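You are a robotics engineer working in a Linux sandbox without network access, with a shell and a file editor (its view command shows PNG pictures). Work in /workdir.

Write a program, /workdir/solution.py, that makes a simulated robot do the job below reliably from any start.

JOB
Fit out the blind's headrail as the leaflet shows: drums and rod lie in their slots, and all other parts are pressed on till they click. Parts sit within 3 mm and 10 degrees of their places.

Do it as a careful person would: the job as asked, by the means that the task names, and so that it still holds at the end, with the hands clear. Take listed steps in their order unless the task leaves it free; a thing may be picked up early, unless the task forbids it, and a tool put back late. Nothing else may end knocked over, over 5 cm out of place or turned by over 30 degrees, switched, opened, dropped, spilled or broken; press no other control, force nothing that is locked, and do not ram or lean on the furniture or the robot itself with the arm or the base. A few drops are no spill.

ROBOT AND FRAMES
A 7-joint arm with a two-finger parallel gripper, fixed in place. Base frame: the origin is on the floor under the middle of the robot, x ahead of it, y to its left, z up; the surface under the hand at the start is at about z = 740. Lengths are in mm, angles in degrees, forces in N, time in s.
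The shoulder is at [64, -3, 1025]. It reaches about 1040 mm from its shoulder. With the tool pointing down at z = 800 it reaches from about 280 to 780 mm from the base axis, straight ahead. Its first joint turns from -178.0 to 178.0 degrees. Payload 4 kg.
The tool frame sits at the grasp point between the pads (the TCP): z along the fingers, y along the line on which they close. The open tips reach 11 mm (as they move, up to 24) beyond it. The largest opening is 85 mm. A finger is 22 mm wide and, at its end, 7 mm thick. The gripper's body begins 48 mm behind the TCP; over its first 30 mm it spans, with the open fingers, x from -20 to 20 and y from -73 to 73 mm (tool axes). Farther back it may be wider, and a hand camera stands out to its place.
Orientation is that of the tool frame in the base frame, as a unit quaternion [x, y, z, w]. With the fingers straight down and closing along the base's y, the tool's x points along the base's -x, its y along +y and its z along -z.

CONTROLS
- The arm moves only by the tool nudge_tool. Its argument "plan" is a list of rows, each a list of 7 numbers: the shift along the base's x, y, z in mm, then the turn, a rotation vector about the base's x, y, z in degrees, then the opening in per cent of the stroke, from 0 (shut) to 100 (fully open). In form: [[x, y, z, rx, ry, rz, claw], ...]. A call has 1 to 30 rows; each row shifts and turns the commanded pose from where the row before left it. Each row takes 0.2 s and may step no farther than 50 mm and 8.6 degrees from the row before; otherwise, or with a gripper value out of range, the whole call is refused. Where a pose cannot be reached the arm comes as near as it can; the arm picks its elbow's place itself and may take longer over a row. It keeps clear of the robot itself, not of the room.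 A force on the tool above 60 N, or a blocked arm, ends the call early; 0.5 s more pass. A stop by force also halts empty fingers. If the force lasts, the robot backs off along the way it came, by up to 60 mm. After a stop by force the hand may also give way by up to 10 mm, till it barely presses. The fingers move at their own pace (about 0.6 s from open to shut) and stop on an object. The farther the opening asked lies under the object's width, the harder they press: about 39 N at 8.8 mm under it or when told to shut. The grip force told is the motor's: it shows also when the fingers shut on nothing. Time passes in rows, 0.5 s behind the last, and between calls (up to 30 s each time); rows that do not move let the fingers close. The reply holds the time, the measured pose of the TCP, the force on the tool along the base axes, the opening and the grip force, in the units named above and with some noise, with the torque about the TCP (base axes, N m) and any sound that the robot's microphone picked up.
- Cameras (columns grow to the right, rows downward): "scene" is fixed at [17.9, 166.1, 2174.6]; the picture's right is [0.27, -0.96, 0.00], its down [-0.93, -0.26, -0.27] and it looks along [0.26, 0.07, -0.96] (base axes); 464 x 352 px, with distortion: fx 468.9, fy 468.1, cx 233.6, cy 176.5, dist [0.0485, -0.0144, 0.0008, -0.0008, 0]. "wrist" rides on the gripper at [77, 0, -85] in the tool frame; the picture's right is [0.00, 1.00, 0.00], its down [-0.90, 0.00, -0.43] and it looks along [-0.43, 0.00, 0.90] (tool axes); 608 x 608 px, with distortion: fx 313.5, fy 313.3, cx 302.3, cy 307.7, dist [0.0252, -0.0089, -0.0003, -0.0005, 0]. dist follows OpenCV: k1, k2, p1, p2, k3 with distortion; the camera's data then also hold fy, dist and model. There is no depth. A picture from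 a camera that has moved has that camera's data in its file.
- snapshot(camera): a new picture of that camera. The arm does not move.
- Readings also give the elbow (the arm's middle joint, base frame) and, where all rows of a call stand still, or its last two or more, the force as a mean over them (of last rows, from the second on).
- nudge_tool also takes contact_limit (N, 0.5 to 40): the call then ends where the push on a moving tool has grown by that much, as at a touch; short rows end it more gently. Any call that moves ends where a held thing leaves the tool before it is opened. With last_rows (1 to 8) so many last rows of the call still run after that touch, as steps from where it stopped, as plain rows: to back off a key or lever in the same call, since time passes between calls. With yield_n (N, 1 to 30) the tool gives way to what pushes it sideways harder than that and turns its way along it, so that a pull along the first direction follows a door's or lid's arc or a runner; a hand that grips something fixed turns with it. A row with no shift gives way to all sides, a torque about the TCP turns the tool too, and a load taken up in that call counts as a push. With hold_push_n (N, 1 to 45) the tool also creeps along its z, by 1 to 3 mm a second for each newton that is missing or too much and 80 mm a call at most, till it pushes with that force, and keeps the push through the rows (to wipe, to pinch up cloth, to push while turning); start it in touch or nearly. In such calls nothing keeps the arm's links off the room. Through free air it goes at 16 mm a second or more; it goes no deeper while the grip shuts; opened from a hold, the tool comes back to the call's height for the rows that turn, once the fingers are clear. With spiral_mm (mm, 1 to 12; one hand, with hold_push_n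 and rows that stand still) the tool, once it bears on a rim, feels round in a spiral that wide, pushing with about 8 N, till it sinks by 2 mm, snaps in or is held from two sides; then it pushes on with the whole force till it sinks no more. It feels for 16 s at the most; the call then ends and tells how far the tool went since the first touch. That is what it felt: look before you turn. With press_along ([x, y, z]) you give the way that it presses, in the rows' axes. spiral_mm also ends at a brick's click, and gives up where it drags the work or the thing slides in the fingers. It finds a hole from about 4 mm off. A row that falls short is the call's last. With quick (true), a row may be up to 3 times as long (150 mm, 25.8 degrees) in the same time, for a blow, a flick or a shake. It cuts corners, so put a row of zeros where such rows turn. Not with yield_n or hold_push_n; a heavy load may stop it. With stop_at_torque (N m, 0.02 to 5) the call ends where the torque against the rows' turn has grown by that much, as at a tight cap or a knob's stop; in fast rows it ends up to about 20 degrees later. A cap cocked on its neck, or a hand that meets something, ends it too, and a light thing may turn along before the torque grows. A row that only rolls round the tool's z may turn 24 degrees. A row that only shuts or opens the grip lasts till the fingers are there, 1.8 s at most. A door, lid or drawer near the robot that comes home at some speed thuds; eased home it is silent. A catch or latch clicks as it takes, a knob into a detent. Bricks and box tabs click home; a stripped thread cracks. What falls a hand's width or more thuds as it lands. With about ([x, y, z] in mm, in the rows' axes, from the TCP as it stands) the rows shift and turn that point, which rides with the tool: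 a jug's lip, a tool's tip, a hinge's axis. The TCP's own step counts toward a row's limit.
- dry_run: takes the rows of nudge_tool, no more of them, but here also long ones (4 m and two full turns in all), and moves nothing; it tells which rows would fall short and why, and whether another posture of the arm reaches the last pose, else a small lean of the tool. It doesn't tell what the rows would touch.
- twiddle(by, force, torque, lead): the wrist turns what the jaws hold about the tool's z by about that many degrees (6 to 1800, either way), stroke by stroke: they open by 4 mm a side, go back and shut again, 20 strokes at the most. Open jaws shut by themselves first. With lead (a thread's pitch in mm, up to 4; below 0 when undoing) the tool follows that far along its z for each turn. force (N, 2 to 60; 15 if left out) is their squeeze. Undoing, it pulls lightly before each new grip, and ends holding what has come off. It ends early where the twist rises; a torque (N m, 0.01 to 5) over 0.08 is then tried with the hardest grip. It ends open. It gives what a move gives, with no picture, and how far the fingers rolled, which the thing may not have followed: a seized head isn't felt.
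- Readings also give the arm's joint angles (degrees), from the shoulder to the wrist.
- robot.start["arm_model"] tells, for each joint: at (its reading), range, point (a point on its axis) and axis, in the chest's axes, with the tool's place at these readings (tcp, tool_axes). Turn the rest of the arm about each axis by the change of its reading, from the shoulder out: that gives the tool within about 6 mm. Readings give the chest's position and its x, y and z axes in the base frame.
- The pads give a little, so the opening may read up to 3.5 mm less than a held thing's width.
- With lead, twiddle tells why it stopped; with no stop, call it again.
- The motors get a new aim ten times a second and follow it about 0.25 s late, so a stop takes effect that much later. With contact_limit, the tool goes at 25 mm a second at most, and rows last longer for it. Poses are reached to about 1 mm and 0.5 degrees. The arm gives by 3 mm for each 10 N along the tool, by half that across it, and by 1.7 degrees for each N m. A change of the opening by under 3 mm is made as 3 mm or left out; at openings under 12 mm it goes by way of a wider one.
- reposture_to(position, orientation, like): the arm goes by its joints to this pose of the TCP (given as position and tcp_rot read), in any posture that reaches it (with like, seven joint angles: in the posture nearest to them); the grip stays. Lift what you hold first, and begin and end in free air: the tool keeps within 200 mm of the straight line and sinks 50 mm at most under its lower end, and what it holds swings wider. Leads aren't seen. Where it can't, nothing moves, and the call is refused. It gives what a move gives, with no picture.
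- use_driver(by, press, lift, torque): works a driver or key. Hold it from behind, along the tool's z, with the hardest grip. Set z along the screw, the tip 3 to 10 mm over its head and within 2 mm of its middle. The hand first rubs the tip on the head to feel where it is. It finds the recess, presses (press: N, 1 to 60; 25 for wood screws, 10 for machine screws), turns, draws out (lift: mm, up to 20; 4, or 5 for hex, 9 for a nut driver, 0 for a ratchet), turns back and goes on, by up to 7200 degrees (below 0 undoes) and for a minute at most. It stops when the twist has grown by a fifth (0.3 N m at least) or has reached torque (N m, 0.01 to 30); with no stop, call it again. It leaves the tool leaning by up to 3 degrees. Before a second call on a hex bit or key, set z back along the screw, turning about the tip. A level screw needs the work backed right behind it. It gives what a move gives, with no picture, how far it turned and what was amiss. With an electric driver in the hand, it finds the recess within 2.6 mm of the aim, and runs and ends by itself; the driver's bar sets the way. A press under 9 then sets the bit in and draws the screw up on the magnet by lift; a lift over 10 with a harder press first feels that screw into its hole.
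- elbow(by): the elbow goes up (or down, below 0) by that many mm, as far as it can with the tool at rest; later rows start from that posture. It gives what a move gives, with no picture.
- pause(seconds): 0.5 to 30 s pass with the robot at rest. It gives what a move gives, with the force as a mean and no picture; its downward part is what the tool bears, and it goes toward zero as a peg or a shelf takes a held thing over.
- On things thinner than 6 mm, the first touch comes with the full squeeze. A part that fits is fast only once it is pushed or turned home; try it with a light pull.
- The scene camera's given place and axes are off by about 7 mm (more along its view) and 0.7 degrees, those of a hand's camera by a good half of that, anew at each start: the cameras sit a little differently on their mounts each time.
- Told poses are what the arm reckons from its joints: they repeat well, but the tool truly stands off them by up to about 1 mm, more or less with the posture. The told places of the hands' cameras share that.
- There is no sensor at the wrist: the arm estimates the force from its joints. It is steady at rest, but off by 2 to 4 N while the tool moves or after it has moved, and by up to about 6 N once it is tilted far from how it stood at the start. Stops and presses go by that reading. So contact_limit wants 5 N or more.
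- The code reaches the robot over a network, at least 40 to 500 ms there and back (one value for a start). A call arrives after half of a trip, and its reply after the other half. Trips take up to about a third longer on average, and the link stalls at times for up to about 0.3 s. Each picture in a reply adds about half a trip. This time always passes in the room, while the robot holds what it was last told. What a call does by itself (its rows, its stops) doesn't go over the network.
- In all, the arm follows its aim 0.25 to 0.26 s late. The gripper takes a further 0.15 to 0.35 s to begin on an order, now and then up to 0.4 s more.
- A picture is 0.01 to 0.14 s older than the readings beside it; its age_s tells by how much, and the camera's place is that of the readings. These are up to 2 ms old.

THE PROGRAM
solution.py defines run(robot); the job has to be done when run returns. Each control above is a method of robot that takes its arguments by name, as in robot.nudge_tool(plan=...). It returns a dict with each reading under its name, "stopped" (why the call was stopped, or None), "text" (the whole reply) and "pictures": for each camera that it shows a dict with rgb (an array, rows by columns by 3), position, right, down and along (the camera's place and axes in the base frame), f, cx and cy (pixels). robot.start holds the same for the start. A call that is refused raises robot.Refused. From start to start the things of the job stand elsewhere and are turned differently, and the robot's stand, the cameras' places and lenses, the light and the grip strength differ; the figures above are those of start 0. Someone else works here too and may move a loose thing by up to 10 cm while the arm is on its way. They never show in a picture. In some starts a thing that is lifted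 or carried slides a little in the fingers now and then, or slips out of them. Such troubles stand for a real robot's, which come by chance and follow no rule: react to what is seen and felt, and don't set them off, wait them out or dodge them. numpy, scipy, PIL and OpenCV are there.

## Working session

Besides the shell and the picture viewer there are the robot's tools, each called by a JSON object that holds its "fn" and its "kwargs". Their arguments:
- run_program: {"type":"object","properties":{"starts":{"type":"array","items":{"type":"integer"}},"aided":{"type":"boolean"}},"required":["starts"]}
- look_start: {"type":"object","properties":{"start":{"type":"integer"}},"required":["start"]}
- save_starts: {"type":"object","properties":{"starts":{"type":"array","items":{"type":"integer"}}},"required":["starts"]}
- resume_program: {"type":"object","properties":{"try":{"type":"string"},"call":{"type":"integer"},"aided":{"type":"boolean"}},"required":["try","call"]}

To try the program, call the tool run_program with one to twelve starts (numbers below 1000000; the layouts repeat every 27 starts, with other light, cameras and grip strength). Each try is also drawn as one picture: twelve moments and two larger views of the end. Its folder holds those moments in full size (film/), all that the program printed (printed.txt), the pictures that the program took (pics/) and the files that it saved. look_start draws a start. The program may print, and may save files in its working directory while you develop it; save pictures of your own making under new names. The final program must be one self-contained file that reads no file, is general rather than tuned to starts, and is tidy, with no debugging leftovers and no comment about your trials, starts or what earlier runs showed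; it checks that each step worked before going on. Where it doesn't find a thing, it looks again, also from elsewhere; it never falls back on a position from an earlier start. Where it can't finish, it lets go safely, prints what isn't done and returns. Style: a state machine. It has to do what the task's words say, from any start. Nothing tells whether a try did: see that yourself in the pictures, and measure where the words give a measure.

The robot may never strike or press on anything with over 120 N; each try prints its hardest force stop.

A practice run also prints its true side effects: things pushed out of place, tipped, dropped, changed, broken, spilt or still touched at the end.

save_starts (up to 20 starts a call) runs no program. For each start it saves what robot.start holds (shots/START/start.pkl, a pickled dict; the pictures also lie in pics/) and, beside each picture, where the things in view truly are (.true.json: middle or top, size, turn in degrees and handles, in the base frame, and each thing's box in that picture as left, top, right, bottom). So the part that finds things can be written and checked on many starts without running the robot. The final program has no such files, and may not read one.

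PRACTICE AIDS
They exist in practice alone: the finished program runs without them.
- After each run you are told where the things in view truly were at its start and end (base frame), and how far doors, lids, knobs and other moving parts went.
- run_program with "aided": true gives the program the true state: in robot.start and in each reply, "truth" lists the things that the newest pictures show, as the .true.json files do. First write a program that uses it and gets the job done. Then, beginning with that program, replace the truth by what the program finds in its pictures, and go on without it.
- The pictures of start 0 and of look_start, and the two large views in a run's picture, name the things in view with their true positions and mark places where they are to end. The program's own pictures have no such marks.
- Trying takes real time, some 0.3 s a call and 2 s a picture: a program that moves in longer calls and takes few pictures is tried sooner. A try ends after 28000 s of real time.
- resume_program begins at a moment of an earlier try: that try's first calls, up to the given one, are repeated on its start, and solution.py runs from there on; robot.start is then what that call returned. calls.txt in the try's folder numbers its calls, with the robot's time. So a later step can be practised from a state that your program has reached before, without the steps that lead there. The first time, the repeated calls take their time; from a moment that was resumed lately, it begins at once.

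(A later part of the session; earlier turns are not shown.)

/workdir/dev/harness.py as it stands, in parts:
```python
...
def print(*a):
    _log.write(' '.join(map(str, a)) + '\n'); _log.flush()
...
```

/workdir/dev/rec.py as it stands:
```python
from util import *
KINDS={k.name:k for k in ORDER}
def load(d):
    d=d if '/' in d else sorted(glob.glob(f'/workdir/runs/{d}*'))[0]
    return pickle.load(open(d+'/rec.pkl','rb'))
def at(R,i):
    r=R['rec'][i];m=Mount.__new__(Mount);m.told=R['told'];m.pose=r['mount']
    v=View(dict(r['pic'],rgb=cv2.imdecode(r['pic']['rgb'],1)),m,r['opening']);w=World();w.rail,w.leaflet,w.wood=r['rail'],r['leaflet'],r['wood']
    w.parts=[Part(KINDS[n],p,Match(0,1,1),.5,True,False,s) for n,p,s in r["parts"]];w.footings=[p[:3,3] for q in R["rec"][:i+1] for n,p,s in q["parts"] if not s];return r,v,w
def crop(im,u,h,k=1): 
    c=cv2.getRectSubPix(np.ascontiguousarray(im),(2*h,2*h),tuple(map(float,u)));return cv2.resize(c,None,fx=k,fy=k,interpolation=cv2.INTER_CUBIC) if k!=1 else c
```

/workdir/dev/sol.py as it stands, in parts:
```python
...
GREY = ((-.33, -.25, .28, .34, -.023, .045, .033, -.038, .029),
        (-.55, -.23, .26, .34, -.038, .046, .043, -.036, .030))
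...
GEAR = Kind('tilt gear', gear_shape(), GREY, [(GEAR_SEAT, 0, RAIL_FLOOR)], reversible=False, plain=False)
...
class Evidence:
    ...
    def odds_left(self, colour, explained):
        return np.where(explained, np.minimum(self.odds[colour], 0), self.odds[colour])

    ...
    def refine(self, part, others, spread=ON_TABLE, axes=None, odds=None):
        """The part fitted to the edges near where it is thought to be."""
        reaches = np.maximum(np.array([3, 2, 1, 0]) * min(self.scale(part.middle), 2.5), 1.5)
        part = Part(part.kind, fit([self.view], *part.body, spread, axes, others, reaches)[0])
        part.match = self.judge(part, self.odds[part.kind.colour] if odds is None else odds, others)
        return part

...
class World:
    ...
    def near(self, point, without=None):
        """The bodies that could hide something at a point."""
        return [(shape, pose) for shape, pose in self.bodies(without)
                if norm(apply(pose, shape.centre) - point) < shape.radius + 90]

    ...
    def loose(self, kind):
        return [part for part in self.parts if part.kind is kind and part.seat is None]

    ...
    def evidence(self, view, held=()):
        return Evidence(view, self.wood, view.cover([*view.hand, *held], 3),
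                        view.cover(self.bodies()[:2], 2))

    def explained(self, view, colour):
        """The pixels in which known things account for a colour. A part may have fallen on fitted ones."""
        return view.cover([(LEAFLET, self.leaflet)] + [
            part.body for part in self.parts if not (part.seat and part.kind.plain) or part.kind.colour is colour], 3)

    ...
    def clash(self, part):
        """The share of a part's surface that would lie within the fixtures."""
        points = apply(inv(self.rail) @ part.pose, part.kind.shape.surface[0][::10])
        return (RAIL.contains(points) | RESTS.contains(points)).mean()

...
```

```bash
cd /workdir/runs && for f in 01[6-9]*/log.txt 02*/log.txt; do awk -v f=$f '/^[A-Z_]+ t=/{s=$0} /\[0.0 0.0 8.0 0.0 0.0 0.0\] c0/{ if (s ~ /INSERT/) print f, NR, s, $0}' $f; done | cut -c1-170; cd 022_start124; sed -n 325,345p log.txt | cut -c1-170; sed -n 445,475p log.txt | cut -c1-170
```

```text
022_start128/log.txt 1160 INSERT t=1640 end brace (269, 0, 18)     802 [0.0 0.0 8.0 0.0 0.0 0.0] c0 -> [562.0 209.9 803.0] F[2.5 3.3 -2.2] o14.0 
022_start128/log.txt 1408 INSERT t=1841 end brace (269, 0, 18)     988 [0.0 0.0 8.0 0.0 0.0 0.0] c0 -> [561.0 208.5 802.8] F[2.0 0.7 0.8] o14.0 stopped in row 6: the forc
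    225 [0.3 -0.2 0.0 0.0 0.0 0.5] c76 -> [69.6 -601.1 833.2] F[0.1 0.2 0.5] o64.9 
    226 [0.1 -0.1 -36.3 -0.0 -0.0 0.1] c76 -> [70.3 -600.7 796.5] F[-0.2 3.0 1.5] o64.9 
    227 [-0.1 -0.2 -30.9 -0.0 -0.0 0.1] c76 -> [70.1 -601.3 765.4] F[0.2 2.5 -1.3] o64.9 
    228 [0.0 0.0 0.0 0.0 0.0 0.0] c0 -> [70.2 -601.1 765.4] F[0.3 2.5 -1.1] o49.3 
    229 [0.0 0.0 3.0 0.0 0.0 0.0] c0 -> [69.9 -600.9 768.6] F[0.6 0.8 -1.8] o49.3 
    230 [0.0 0.0 3.0 0.0 0.0 0.0] c0 -> [70.0 -601.0 771.0] F[0.6 1.2 -1.8] o49.3 
    231 [0.0 0.0 71.0 0.0 0.0 0.0] c0 -> [69.9 -601.0 842.2] F[-0.4 0.1 0.2] o49.3 
CARRY t=557 cord lock (223.5, 0, 18)
    232 [-16.1 4.0 5.6 -19.3 39.1 151.0] c0 -> [52.8 -598.5 848.9] F[2.1 3.1 0.3] o49.3 
    233 [-8.3 2.0 -7.8 -18.0 -22.0 78.1] c0 -> [43.6 -597.0 840.5] F[-0.4 3.7 -2.6] o49.3 
    pic 47
  track [-0.9 0.1 0.1 -0.2 0.4 0.0] edges 0.81 colour 0.36
SET_DOWN t=567 cord lock (223.5, 0, 18)
    235 [2.0 1.9 0.0 0.1 0.0 -0.1] c0 -> [45.4 -595.0 840.5] F[-0.7 2.8 -2.4] o49.3 
    236 [0.0 -0.0 -71.6 0.0 -0.0 0.0] c0 -> [45.0 -594.9 793.3] F[-1.1 2.0 0.0] o48.8 stopped in row 12: the force on the tool changed by as much as was asked; the comman
cord lock: it touched down too early
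RECOVER t=574 cord lock (223.5, 0, 18)
    237 [0.0 0.0 0.0 0.0 0.0 0.0] c0 -> [45.0 -594.9 793.3] F[-1.0 2.0 -0.1] o48.8 
    238 [0.0 0.0 47.0 0.0 0.0 0.0] c0 -> [46.1 -594.1 839.8] F[-1.2 2.1 -2.5] o48.8 
    pic 48
  track [-28.3 -0.2 14.2 -0.0 -0.1 -0.1] edges 0.84 colour 0.44
  rail [-0.4 0.1 -0.6 0.0 -0.0 -0.0]
  verify [0.1 -1.4 -0.2 -0.3 -0.1 -0.5] support 0.86 175
CHOOSE t=717 cord lock (223.5, 0, 18)
EXAMINE t=717 ladder drum (-155, 0, 26.2)
    311 [129.1 113.6 5.4 0.8 -1.8 137.5] c44 -> [266.2 -592.4 856.1] F[-1.2 -0.2 0.0] o38.1 
    312 [124.6 109.7 5.2 0.7 1.8 132.8] c44 -> [391.6 -484.3 862.4] F[1.7 -0.2 1.8] o38.1 
    pic 62
    314 repo -> [410.2 -475.4 863.9] F[-0.3 3.1 -1.9] o38.1 
    pic 63
  study False
ladder drum: it does not lie where it was seen
RECOVER t=738 ladder drum (-155, 0, 26.2)
    316 [0.0 0.0 0.0 0.0 0.0 0.0] c44 -> [410.2 -475.3 863.9] F[-0.2 2.9 -1.8] o38.1 
CHOOSE t=761 ladder drum (-155, 0, 26.2)
EXAMINE t=761 ladder drum (-155, 0, 26.2)
    317 [-95.6 83.8 -10.2 -14.3 -12.5 117.2] c44 -> [314.7 -391.3 853.2] F[-1.5 1.0 0.2] o38.1 
    318 [-42.9 37.6 -4.6 6.1 -7.8 52.5] c44 -> [271.9 -353.4 847.7] F[1.6 -0.3 1.3] o38.1 
    pic 64
    320 [-31.5 38.9 -0.9 -23.4 -18.8 0.0] c44 -> [241.0 -314.9 846.7] F[-0.6 1.6 -0.7] o38.1 
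    pic 65
  study True ladder drum  at [-176.6 -166.4 13.7] up [0.0 0.0 1.0] was [-0.0 0.0 1.0] moved 0.5 edges 0.72 colour 0.99
CHOOSE t=774 ladder drum (-155, 0, 26.2)
APPROACH t=774 ladder drum (-155, 0, 26.2)
    322 [0.0 0.0 0.0 0.0 0.0 0.0] c63 -> [241.1 -314.9 846.5] F[-0.7 1.7 -0.8] o53.9 
    323 [59.3 9.3 -12.9 13.4 -1.0 -86.7] c63 -> [299.6 -306.2 833.8] F[1.4 -0.8 0.9] o53.9 
    pic 66
  plan seat axis [-1.0 -0.0 0.0] lean 0>0 tip [0.0 -0.0 4.6] w38.0 slack 16 flat edges 0.68 path 6
GRASP t=785 ladder drum (-155, 0, 26.2)
    325 [0.1 0.6 0.0 0.0 -0.3 -0.1] c63 -> [299.6 -306.2 834.0] F[1.3 -0.7 1.0] o53.9 
    326 [0.0 0.2 -41.1 0.0 -0.0 -0.1] c63 -> [299.3 -304.5 792.2] F[0.0 2.2 0.2] o53.9 
    327 [0.2 -0.4 -25.7 0.0 -0.1 -0.1] c63 -> [299.3 -306.0 766.4] F[-0.1 2.4 0.7] o53.9 
```

```bash
cd /workdir/dev && export OMP_NUM_THREADS=1 && cat show.py t33.py t45.py t42.py; python3 t33.py 022_start124:62 022_start124:63 022_start127:32 022_start127:33 022_start126:91 022_start126:95
```

```text
# show.py run pic [pic...] : whole pictures with the model's bodies drawn in
from rec import *
R=load(sys.argv[1]);ims=[]
for i in map(int,sys.argv[2:]):
    r,v,w=at(R,i)
    b=[p.body for p in w.parts]
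    im=overlay(v,b,others=w.bodies(),gamma=.8)
    if r['held'] is not None: im=overlay(v,[(KINDS[r['kind']].shape,v.tool@r['held'])],col=(255,0,255),img=im)
    ims.append(label(im,f"{i} {r['state']} {r['kind']}"))
sheet(ims,min(len(ims),3))
# t33.py run:pic ... crops round the held part (raw and with overlay after tracking)
from rec import *
ims=[]
for a in sys.argv[1:]:
    run,i=a.split(':');i=int(i);R=load(run);r,v,w=at(R,i)
    if r['held'] is None:
        k=KINDS[r['kind']];p=min([q for q in w.parts if q.kind is k],key=lambda q:norm(v.project(q.middle)-[304,260]));T=p.pose
    else: k=KINDS[r['kind']];T=v.tool@r['held']
    u=v.project(apply(T,k.shape.centre));o=overlay(v,[(k.shape,T)],k=3,gamma=.8)
    raw=cv2.resize((255*(v.rgb[:,:,::-1]/255)**.8).astype(np.uint8),None,fx=3,fy=3,interpolation=cv2.INTER_CUBIC)
    ims.append(np.vstack([label(crop(raw,u*3,200),a+' '+r['state']),crop(o,u*3,200)]))
sheet(ims,min(len(ims),4))
from rec import *
ims=[]
for run,ii in (('022_start123',(73,74)),('022_start127',(78,79))):
    R=load(run)
    for i,end in zip(ii,(-180,180)):
        r,v,w=at(R,i); w.parts=[p for p in w.parts if p.kind is not ROD]
        print([t for t in r['truth'] if 'rod' in t['name']], apply(w.rail@shift(ROD.seats[0]),ROD.shape.centre))
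        seat=w.rail@shift(ROD.seats[0]); u=v.project(apply(seat,[end*.8,0,0]))
        raw=cv2.resize((255*(v.rgb[:,:,::-1]/255)**.8).astype(np.uint8),None,fx=2,fy=2,interpolation=cv2.INTER_CUBIC)
        ims.append(np.vstack([label(crop(raw,u*2,200),f'{run} {i}'),crop(overlay(v,[(ROD.shape,seat)],k=2,others=w.bodies(),gamma=.8),u*2,200)]))
sheet(ims,4)
from rec import *
import sol
_fit=sol.fit; log=[]
def f(*a,**k):
    r=_fit(*a,**k); log.append((r[1].mean(),a[2])); return r
sol.fit=f
for run in sys.argv[1:]:
    R=load(run)
    ii=[i for i,r in enumerate(R['rec']) if r['state']=='verify' and r['kind']=='tilt rod'][:2]
    jj=[i for i,r in enumerate(R['rec']) if r['state']=='verify' and r['kind']=='ladder drum'][-3:]
    if len(ii)<2: continue
    for name,kk in (('present',ii),('absent',jj)):
        w=at(R,ii[0])[2]; views=[at(R,i)[1] for i in kk]; log.clear(); t=time.time()
        rod=w.locate_rod_in_rail(views,span(-20,20,4))
        s=np.array([l[0] for l in log]); o=np.argsort(-s[4:])[:3]+4
        print(run,name,s[:4],'aside',[(round(s[k],2),apply(inv(w.rail)@log[k][1],[-217*X,217*X])[:,1:].round().ravel().tolist()) for k in o],rod.seat,'%.0fs'%(time.time()-t))
    print([apply(inv(w.rail)@log[k][1],[-217*X,217*X])[:,2].round(1) for k in range(4)]) if run==sys.argv[1] else 0
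```

View /workdir/tmp/a.png

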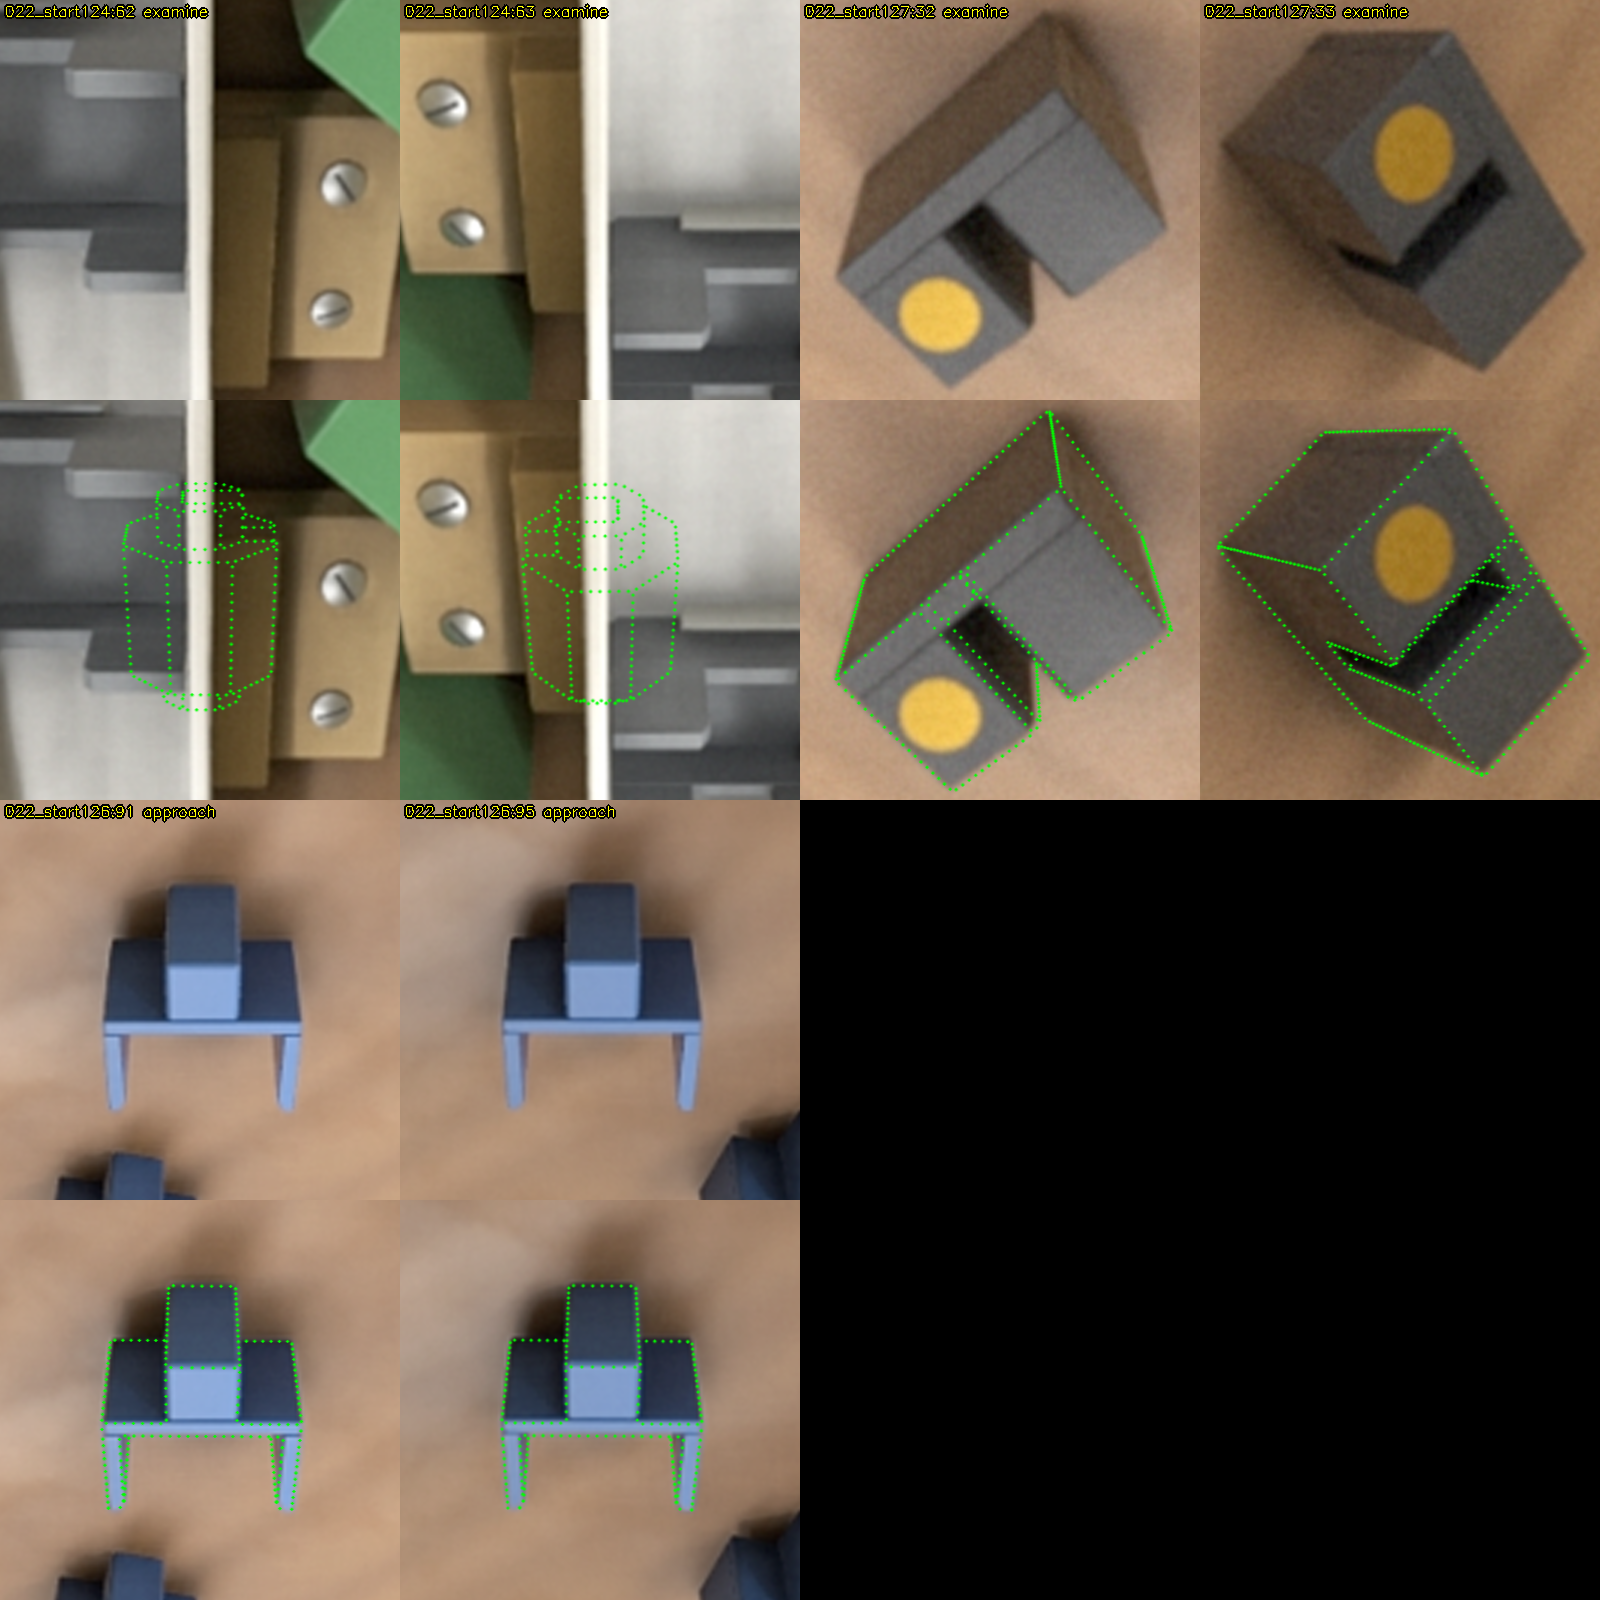

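```bash
cd /workdir/dev && export OMP_NUM_THREADS=1 && cat > t50.py <<'E'
from rec import *
R=load('022_start127')
for i in (32,33):
    r,v,w=at(R,i); p=w.loose(GEAR)[0]; w.parts.remove(p)
    ev=w.evidence(v); ex=w.explained(v,GREY)
    print(ev.refine(p,w.near(p.middle),odds=ev.odds_left(GREY,ex)).match, w.clash(p))
E
python3 t50.py; sed -n 208,235p ../runs/022_start127/log.txt | cut -c1-150; grep -h "study True" ../runs/022*/log.txt | awk '{print $3,$4,$(NF-2),$NF}' | sort | awk '{k=$1" "$2; a[k]=a[k]" "$3"/"$4} END{for(k in a) print k":"a[k]}' | cut -c1-900
```

```text
Match(merit=np.float64(603.49960610264), edges=np.float64(0.6785165234324371), colour=np.float64(0.10355414591503974), shading=np.float64(1.0400721302957108)) 0.0
Match(merit=np.float64(509.41216715340835), edges=np.float64(0.5653502345205255), colour=np.float64(0.13221874605281655), shading=np.float64(0.8127334287437166)) 0.0
    142 repo -> [216.2 471.9 897.1] F[0.1 1.0 -0.5] o65.3 
    143 repo -> [385.4 494.6 889.8] F[-1.3 0.1 -1.1] o65.3 
    144 repo -> [150.4 430.7 1024.8] F[-0.5 1.2 -0.5] o65.3 
    145 repo -> [155.9 454.6 872.0] F[-1.2 -0.6 0.6] o65.3 
    pic 32
    147 repo -> [277.9 436.8 843.2] F[-0.2 -0.3 -1.7] o65.3 
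    148 repo -> [193.2 427.5 853.8] F[-0.5 -0.4 -0.8] o65.3 
    pic 33
  study False
tilt gear: it does not lie where it was seen
RECOVER t=357 tilt gear (-222, 0, 18)
    150 [0.0 0.0 0.0 0.0 0.0 0.0] c76 -> [193.3 427.7 853.8] F[-0.5 -0.6 -0.7] o65.3 
CHOOSE t=388 tilt gear (-222, 0, 18)
SEARCH t=388 tilt gear (-222, 0, 18)
    151 [65.5 -100.1 99.6 -28.4 9.3 -15.1] c76 -> [257.6 327.8 953.0] F[-0.4 -0.4 -1.0] o65.3 
    pic 34
CHOOSE t=391 tilt gear (-222, 0, 18)
EXAMINE t=391 tilt gear (-222, 0, 18)
    153 [-51.8 175.3 -95.9 -14.4 4.6 15.1] c76 -> [205.9 502.5 856.8] F[0.2 -0.4 -1.1] o65.3 
    pic 35
    155 [-13.8 -74.7 -3.1 44.3 -8.0 0.1] c76 -> [192.6 428.7 853.5] F[-1.6 0.0 -0.4] o65.3 
    pic 36
  study True tilt gear  at [-261.6 -150.0 23.2] up [-0.0 0.0 1.0] was [-0.0 0.0 1.0] moved 0.5 edges 0.62 colour 0.15
CHOOSE t=401 tilt gear (-222, 0, 18)
APPROACH t=401 tilt gear (-222, 0, 18)
    157 [0.0 0.0 0.0 0.0 0.0 0.0] c54 -> [192.8 428.8 853.5] F[-1.6 0.1 -0.4] o46.1 
    158 [-41.5 49.7 -18.3 -3.9 22.8 -140.0] c54 -> [152.5 478.3 834.2] F[-1.2 -0.6 -1.6] o46.1 
    pic 37
cord lock: 0.69/0.49 0.74/0.55 0.76/0.49 0.76/0.78 0.76/0.81 0.77/0.76 0.77/0.84 0.78/0.56 0.78/0.81 0.80/0.49 0.80/0.83 0.81/0.47 0.81/0.73 0.83/0.44 0.83/0.51 0.84/0.83 0.85/0.81 0.86/0.79 0.87/0.52
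end brace: 0.72/0.92 0.73/0.94 0.74/0.95 0.77/0.94 0.77/0.99 0.78/0.98 0.79/0.99 0.80/0.99 0.81/0.99 0.82/0.89 0.84/0.78 0.84/0.92 0.84/0.92 0.84/0.94 0.84/0.99 0.85/0.84 0.85/0.89 0.86/0.99 0.87/0.88 0.87/0.99 0.88/0.98 0.88/0.99 0.88/0.99 0.88/0.99 0.88/1.00 0.89/0.92 0.89/0.99 0.90/0.93 0.90/0.99 0.91/0.99 0.91/0.99 0.92/0.92 0.92/0.92 0.93/0.99 0.94/0.99 0.95/0.99 0.95/0.99
tilt gear: 0.62/0.15 0.67/0.34 0.69/0.30 0.70/0.35 0.71/0.60 0.72/0.55 0.74/0.71 0.75/0.59 0.76/0.35 0.76/0.36 0.78/0.30 0.81/0.59 0.83/0.66 0.83/0.83 0.84/0.88 0.85/0.58 0.87/0.89 0.88/0.62 0.88/0.77 0.89/0.80 0.92/0.83
drum cradle: 0.71/0.90 0.73/0.88 0.73/0.90 0.74/0.84 0.75/0.91 0.76/0.81 0.76/0.93 0.78/0.82 0.78/0.85 0.78/0.92 0.79/0.76 0.80/0.92 0.81/0.84 0.81/0.93 0.81/0.95 0.82/0.81 0.82/0.87 0.82/0.91 0.83/0.78 0.83/0.83 0.83/0.89 0.86/0.79 0.86/0.80 0.86/0.86 0.86/0.98 0.87/0.79 0.87/0.84 0.88/0.87
valance hook: 0.64/0.98 0.64/0.99 0.64/0.99 0.64/0.99 0.64/0.99 0.64/0.99 0.64/0.99 0.64/1.00 0.65/0.98 0.65/0.98 0.65/0.98 0.65/0.98 0.65/0.99 0.65/0.99 0.65/0.99 0.65/0.99 0.66/0.98 0.66/0.98 0.66/0.98 0.66/0.99 0.66/0.99 0.66/0.99 0.66/0.99 0.66/0.99 0.66/0.99 0.66/0.99 0.67/0.98 0.67/0.98 0.67/0.98 0.67/0.98 0.67/0.98 0.67/0.98 0.67/0.99 0.67/0.99 0.67/0.99 0.67/0.99 0.69/0.93 0.70/0.97 0.71/0.95 0.73/0.97 0.74/0.95 0.74/0.96 0.74/0.97 0.74/0.98 0.75/0.95 0.76/0.93 0.76/0.99 0.77/0.85 0.78/0.95 0.79/0.78 0.79/0.91 0.80/0.96 0.81/0.86 0.81/0.96 0.81/0.98 0.82/0.86 0.82/0.94 0.82/0.95 0.82/0.96 0.82/0.96 0.82/0.97 0.83/0.96 0.83/0.96 0.83/0.97 0.83/0.97 0.84/0.91 0.84/0.94 0.84/0.97 0.84/0.98 0.85/0.94 0.85/0.96 0.85/0.96 0.85/0.96 0.85/0.97 0.85/0.97 0.85/0.98 0.86/0.85 0.86/0.96 0.86/0.97 0.86/0.97 0.87/0.96 0.87/0.96 0.87/0.99 0.88/0.83 0.88/0.89 0.88/0.93 0.88/0.94 0.88/0.94 0.88/0
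ladder drum: 0.55/0.97 0.60/0.98 0.61/0.97 0.64/0.97 0.66/0.94 0.66/0.97 0.66/0.98 0.66/0.99 0.68/0.97 0.68/0.98 0.68/0.99 0.69/0.97 0.69/0.98 0.70/0.97 0.71/0.98 0.71/0.99 0.72/0.98 0.72/0.99 0.73/0.97 0.73/0.99 0.74/0.96 0.74/0.97 0.74/0.98 0.75/0.97 0.75/0.98 0.75/0.98 0.75/0.99 0.76/0.97 0.77/0.98 0.77/0.99 0.84/0.98 0.85/0.99
drum clip: 0.67/0.93 0.69/0.99 0.73/0.95 0.73/0.98 0.73/0.99 0.74/0.95 0.74/0.96 0.74/0.97 0.74/0.98 0.76/0.91 0.76/0.95 0.77/0.94 0.77/0.95 0.77/0.96 0.77/0.97 0.77/0.97 0.77/0.97 0.77/0.97 0.78/0.95 0.78/0.97 0.78/0.97 0.78/0.98 0.79/0.95 0.79/0.96 0.79/0.96 0.80/0.94 0.80/0.96 0.80/0.96 0.80/0.97 0.80/0.99 0.81/0.94 0.81/0.94 0.81/0.95 0.81/0.97 0.81/0.98 0.82/0.96 0.82/0.96 0.83/0.96 0.83/0.96 0.83/0.97 0.84/0.93 0.84/0.94 0.84/0.94 0.84/0.95 0.84/0.96 0.84/0.96 0.84/0.97 0.84/0.98 0.85/0.94 0.85/0.96 0.85/0.97 0.86/0.90 0.86/0.95 0.86/0.96 0.87/0.94 0.88/0.96 0.88/0.96 0.89/0.92 0.89/0.94 0.90/0.94 0.90/0.95 0.90/0.96
```

```bash
cd /workdir/runs/022_start126; sed -n 635,700p log.txt | cut -c1-170; grep -n "slipped" log.txt
```

```text
CHOOSE t=862 drum clip (-155, 0, 35.3)
APPROACH t=862 drum clip (-155, 0, 35.3)
    435 [0.0 0.0 0.0 0.0 0.0 0.0] c58 -> [269.7 -269.9 851.2] F[-0.9 -1.6 -0.5] o50.0 
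    436 repo -> [241.6 -300.3 879.2] F[-2.0 0.6 -0.2] o50.0 
    437 repo -> [160.5 -204.9 836.0] F[-3.0 -0.1 -0.4] o50.0 
    438 repo -> [336.9 -242.9 893.8] F[-3.0 -3.0 -1.5] o50.0 
    439 repo -> [324.0 -249.6 835.5] F[-2.4 -0.9 -0.6] o50.0 
    pic 91
  plan table axis [0.0 1.0 0.0] lean 20>70 tip [-6.2 0.0 12.4] w33.6 slack 16 flat edges 0.90 path 10
GRASP t=877 drum clip (-155, 0, 35.3)
    441 [-0.1 -0.4 0.0 0.0 -0.0 0.4] c58 -> [324.1 -249.5 835.9] F[-1.6 -0.7 -0.1] o50.0 
    442 [-0.0 -0.1 -44.2 -0.0 0.0 -0.0] c58 -> [323.7 -249.4 791.9] F[-2.6 0.8 -0.9] o50.0 
    443 [0.1 -0.1 -24.7 -0.1 -0.0 -0.1] c58 -> [323.8 -249.7 767.8] F[-2.5 0.1 1.5] o50.0 
    444 [0.0 0.0 0.0 0.0 0.0 0.0] c0 -> [323.7 -249.9 767.9] F[-1.9 -0.5 1.4] o0.0 
    445 [0.0 0.0 0.0 0.0 0.0 0.0] c58 -> [323.7 -249.9 767.9] F[-1.6 -0.6 1.2] o49.5 
drum clip: the fingers did not shut on it as planned
RECOVER t=885 drum clip (-155, 0, 35.3)
    446 [0.0 0.0 68.7 0.0 0.0 0.0] c58 -> [323.3 -249.4 837.1] F[0.0 -1.1 -1.4] o49.5 
    447 [-31.4 29.4 98.7 -17.7 -8.0 47.1] c58 -> [292.4 -220.6 935.9] F[-2.5 -1.4 -1.0] o49.5 
    pic 92
CHOOSE t=890 drum clip (-155, 0, 35.3)
EXAMINE t=890 drum clip (-155, 0, 35.3)
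    449 [89.9 -68.7 -87.0 13.1 1.7 98.3] c58 -> [381.6 -290.2 849.4] F[-1.7 1.4 -0.4] o49.5 
    pic 93
    451 [-42.6 30.3 0.7 -16.8 -24.7 -0.3] c58 -> [339.2 -260.2 849.6] F[-1.5 1.5 -1.2] o49.5 
    pic 94
  study True drum clip  at [-192.6 -108.5 12.5] up [1.0 -0.0 0.0] was [1.0 -0.0 0.0] moved 0.7 edges 0.88 colour 0.96
CHOOSE t=900 drum clip (-155, 0, 35.3)
APPROACH t=900 drum clip (-155, 0, 35.3)
    453 [0.0 0.0 0.0 0.0 0.0 0.0] c58 -> [339.3 -260.3 849.7] F[-1.5 1.6 -1.2] o49.5 
    454 [39.7 23.1 -10.9 10.6 12.9 -117.4] c58 -> [380.0 -237.0 838.3] F[-1.8 -0.8 0.5] o49.5 
    455 [9.6 5.6 -2.6 4.5 -1.6 -28.3] c58 -> [389.6 -231.7 835.2] F[-1.9 -1.2 1.3] o49.5 
    pic 95
  plan table axis [0.0 1.0 0.0] lean 20>70 tip [-2.7 0.0 11.6] w33.6 slack 16 flat edges 0.91 path 10
GRASP t=912 drum clip (-155, 0, 35.3)
    457 [-1.0 -0.5 0.0 0.0 0.3 0.6] c58 -> [388.8 -231.9 835.2] F[-2.1 -0.1 0.1] o49.5 
    458 [-0.1 -0.1 -43.3 0.0 -0.1 0.1] c58 -> [388.1 -231.6 791.9] F[-3.3 0.7 -1.2] o49.5 
    459 [0.2 -0.2 -21.2 0.0 -0.1 0.1] c58 -> [388.0 -232.2 771.5] F[-1.6 0.1 0.9] o49.5 
    460 [0.0 0.0 0.0 0.0 0.0 0.0] c0 -> [388.7 -232.2 771.4] F[-1.9 0.6 0.5] o33.5 
    461 [0.0 0.0 3.0 0.0 0.0 0.0] c0 -> [388.9 -232.0 774.3] F[-0.9 -0.9 -0.4] o33.5 
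    462 [0.0 0.0 3.0 0.0 0.0 0.0] c0 -> [388.6 -231.8 776.8] F[-0.9 -0.4 0.1] o33.5 
    463 [0.0 0.0 70.8 0.0 0.0 0.0] c0 -> [388.4 -232.1 848.6] F[-3.0 -0.5 -1.0] o33.5 
CARRY t=921 drum clip (-155, 0, 35.3)
    464 [163.7 142.7 -10.5 -89.4 -10.4 6.9] c0 -> [540.4 -99.5 844.1] F[0.0 -0.3 0.8] o0.0 stopped in row 21: the held thing left the tool; the commanded pose is now the 
    465 [0.0 0.0 0.0 0.0 0.0 0.0] c0 -> [540.3 -99.5 843.9] F[-0.1 -1.0 0.6] o0.0 
drum clip: it slipped out of the fingers
RECOVER t=928 drum clip (-155, 0, 35.3)
    466 [0.0 0.0 0.0 0.0 0.0 0.0] c0 -> [540.3 -99.5 843.9] F[-0.1 -0.9 0.6] o0.0 
    467 [-37.1 -11.6 91.1 43.9 41.1 67.3] c0 -> [502.3 -110.5 935.8] F[-3.1 -0.2 -0.5] o0.0 
    pic 96
CHOOSE t=933 drum clip (-155, 0, 35.3)
EXAMINE t=933 drum clip (-155, 0, 35.3)
    469 [-175.9 -176.6 -82.9 -2.6 11.5 -127.7] c0 -> [326.1 -287.4 851.7] F[-2.1 1.5 -0.2] o0.0 
    470 [-6.1 -6.1 -2.9 0.4 0.3 -4.4] c0 -> [319.2 -293.4 848.8] F[-1.3 0.7 -0.1] o0.0 
    pic 97
    472 [-28.5 43.3 0.1 -24.6 -16.9 -0.1] c0 -> [290.9 -250.3 849.3] F[-1.5 2.2 -1.8] o0.0 
    pic 98
  study True drum clip  at [-50.1 -144.5 12.7] up [1.0 0.0 -0.0] was [1.0 0.0 -0.0] moved 0.2 edges 0.90 colour 0.96
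CHOOSE t=944 drum clip (-155, 0, 35.3)
APPROACH t=944 drum clip (-155, 0, 35.3)
    474 [0.0 0.0 0.0 0.0 0.0 0.0] c58 -> [290.9 -250.5 849.2] F[-1.5 2.2 -1.8] o50.0 
    475 [-35.0 -52.2 -13.5 19.8 -25.7 -41.4] c58 -> [255.7 -303.0 835.5] F[-4.2 1.2 0.3] o50.0 
    pic 99
  plan table axis [0.0 1.0 0.0] lean 30>60 tip [-5.1 0.0 11.4] w33.6 slack 16 flat edges 0.85 path 13
  cpu 6
GRASP t=957 drum clip (-155, 0, 35.3)
680:drum clip: it slipped out of the fingers
826:drum clip: it slipped out of the fingers
853:drum clip: it slipped out of the fingers
1554:valance hook: it slipped out of the fingers
```

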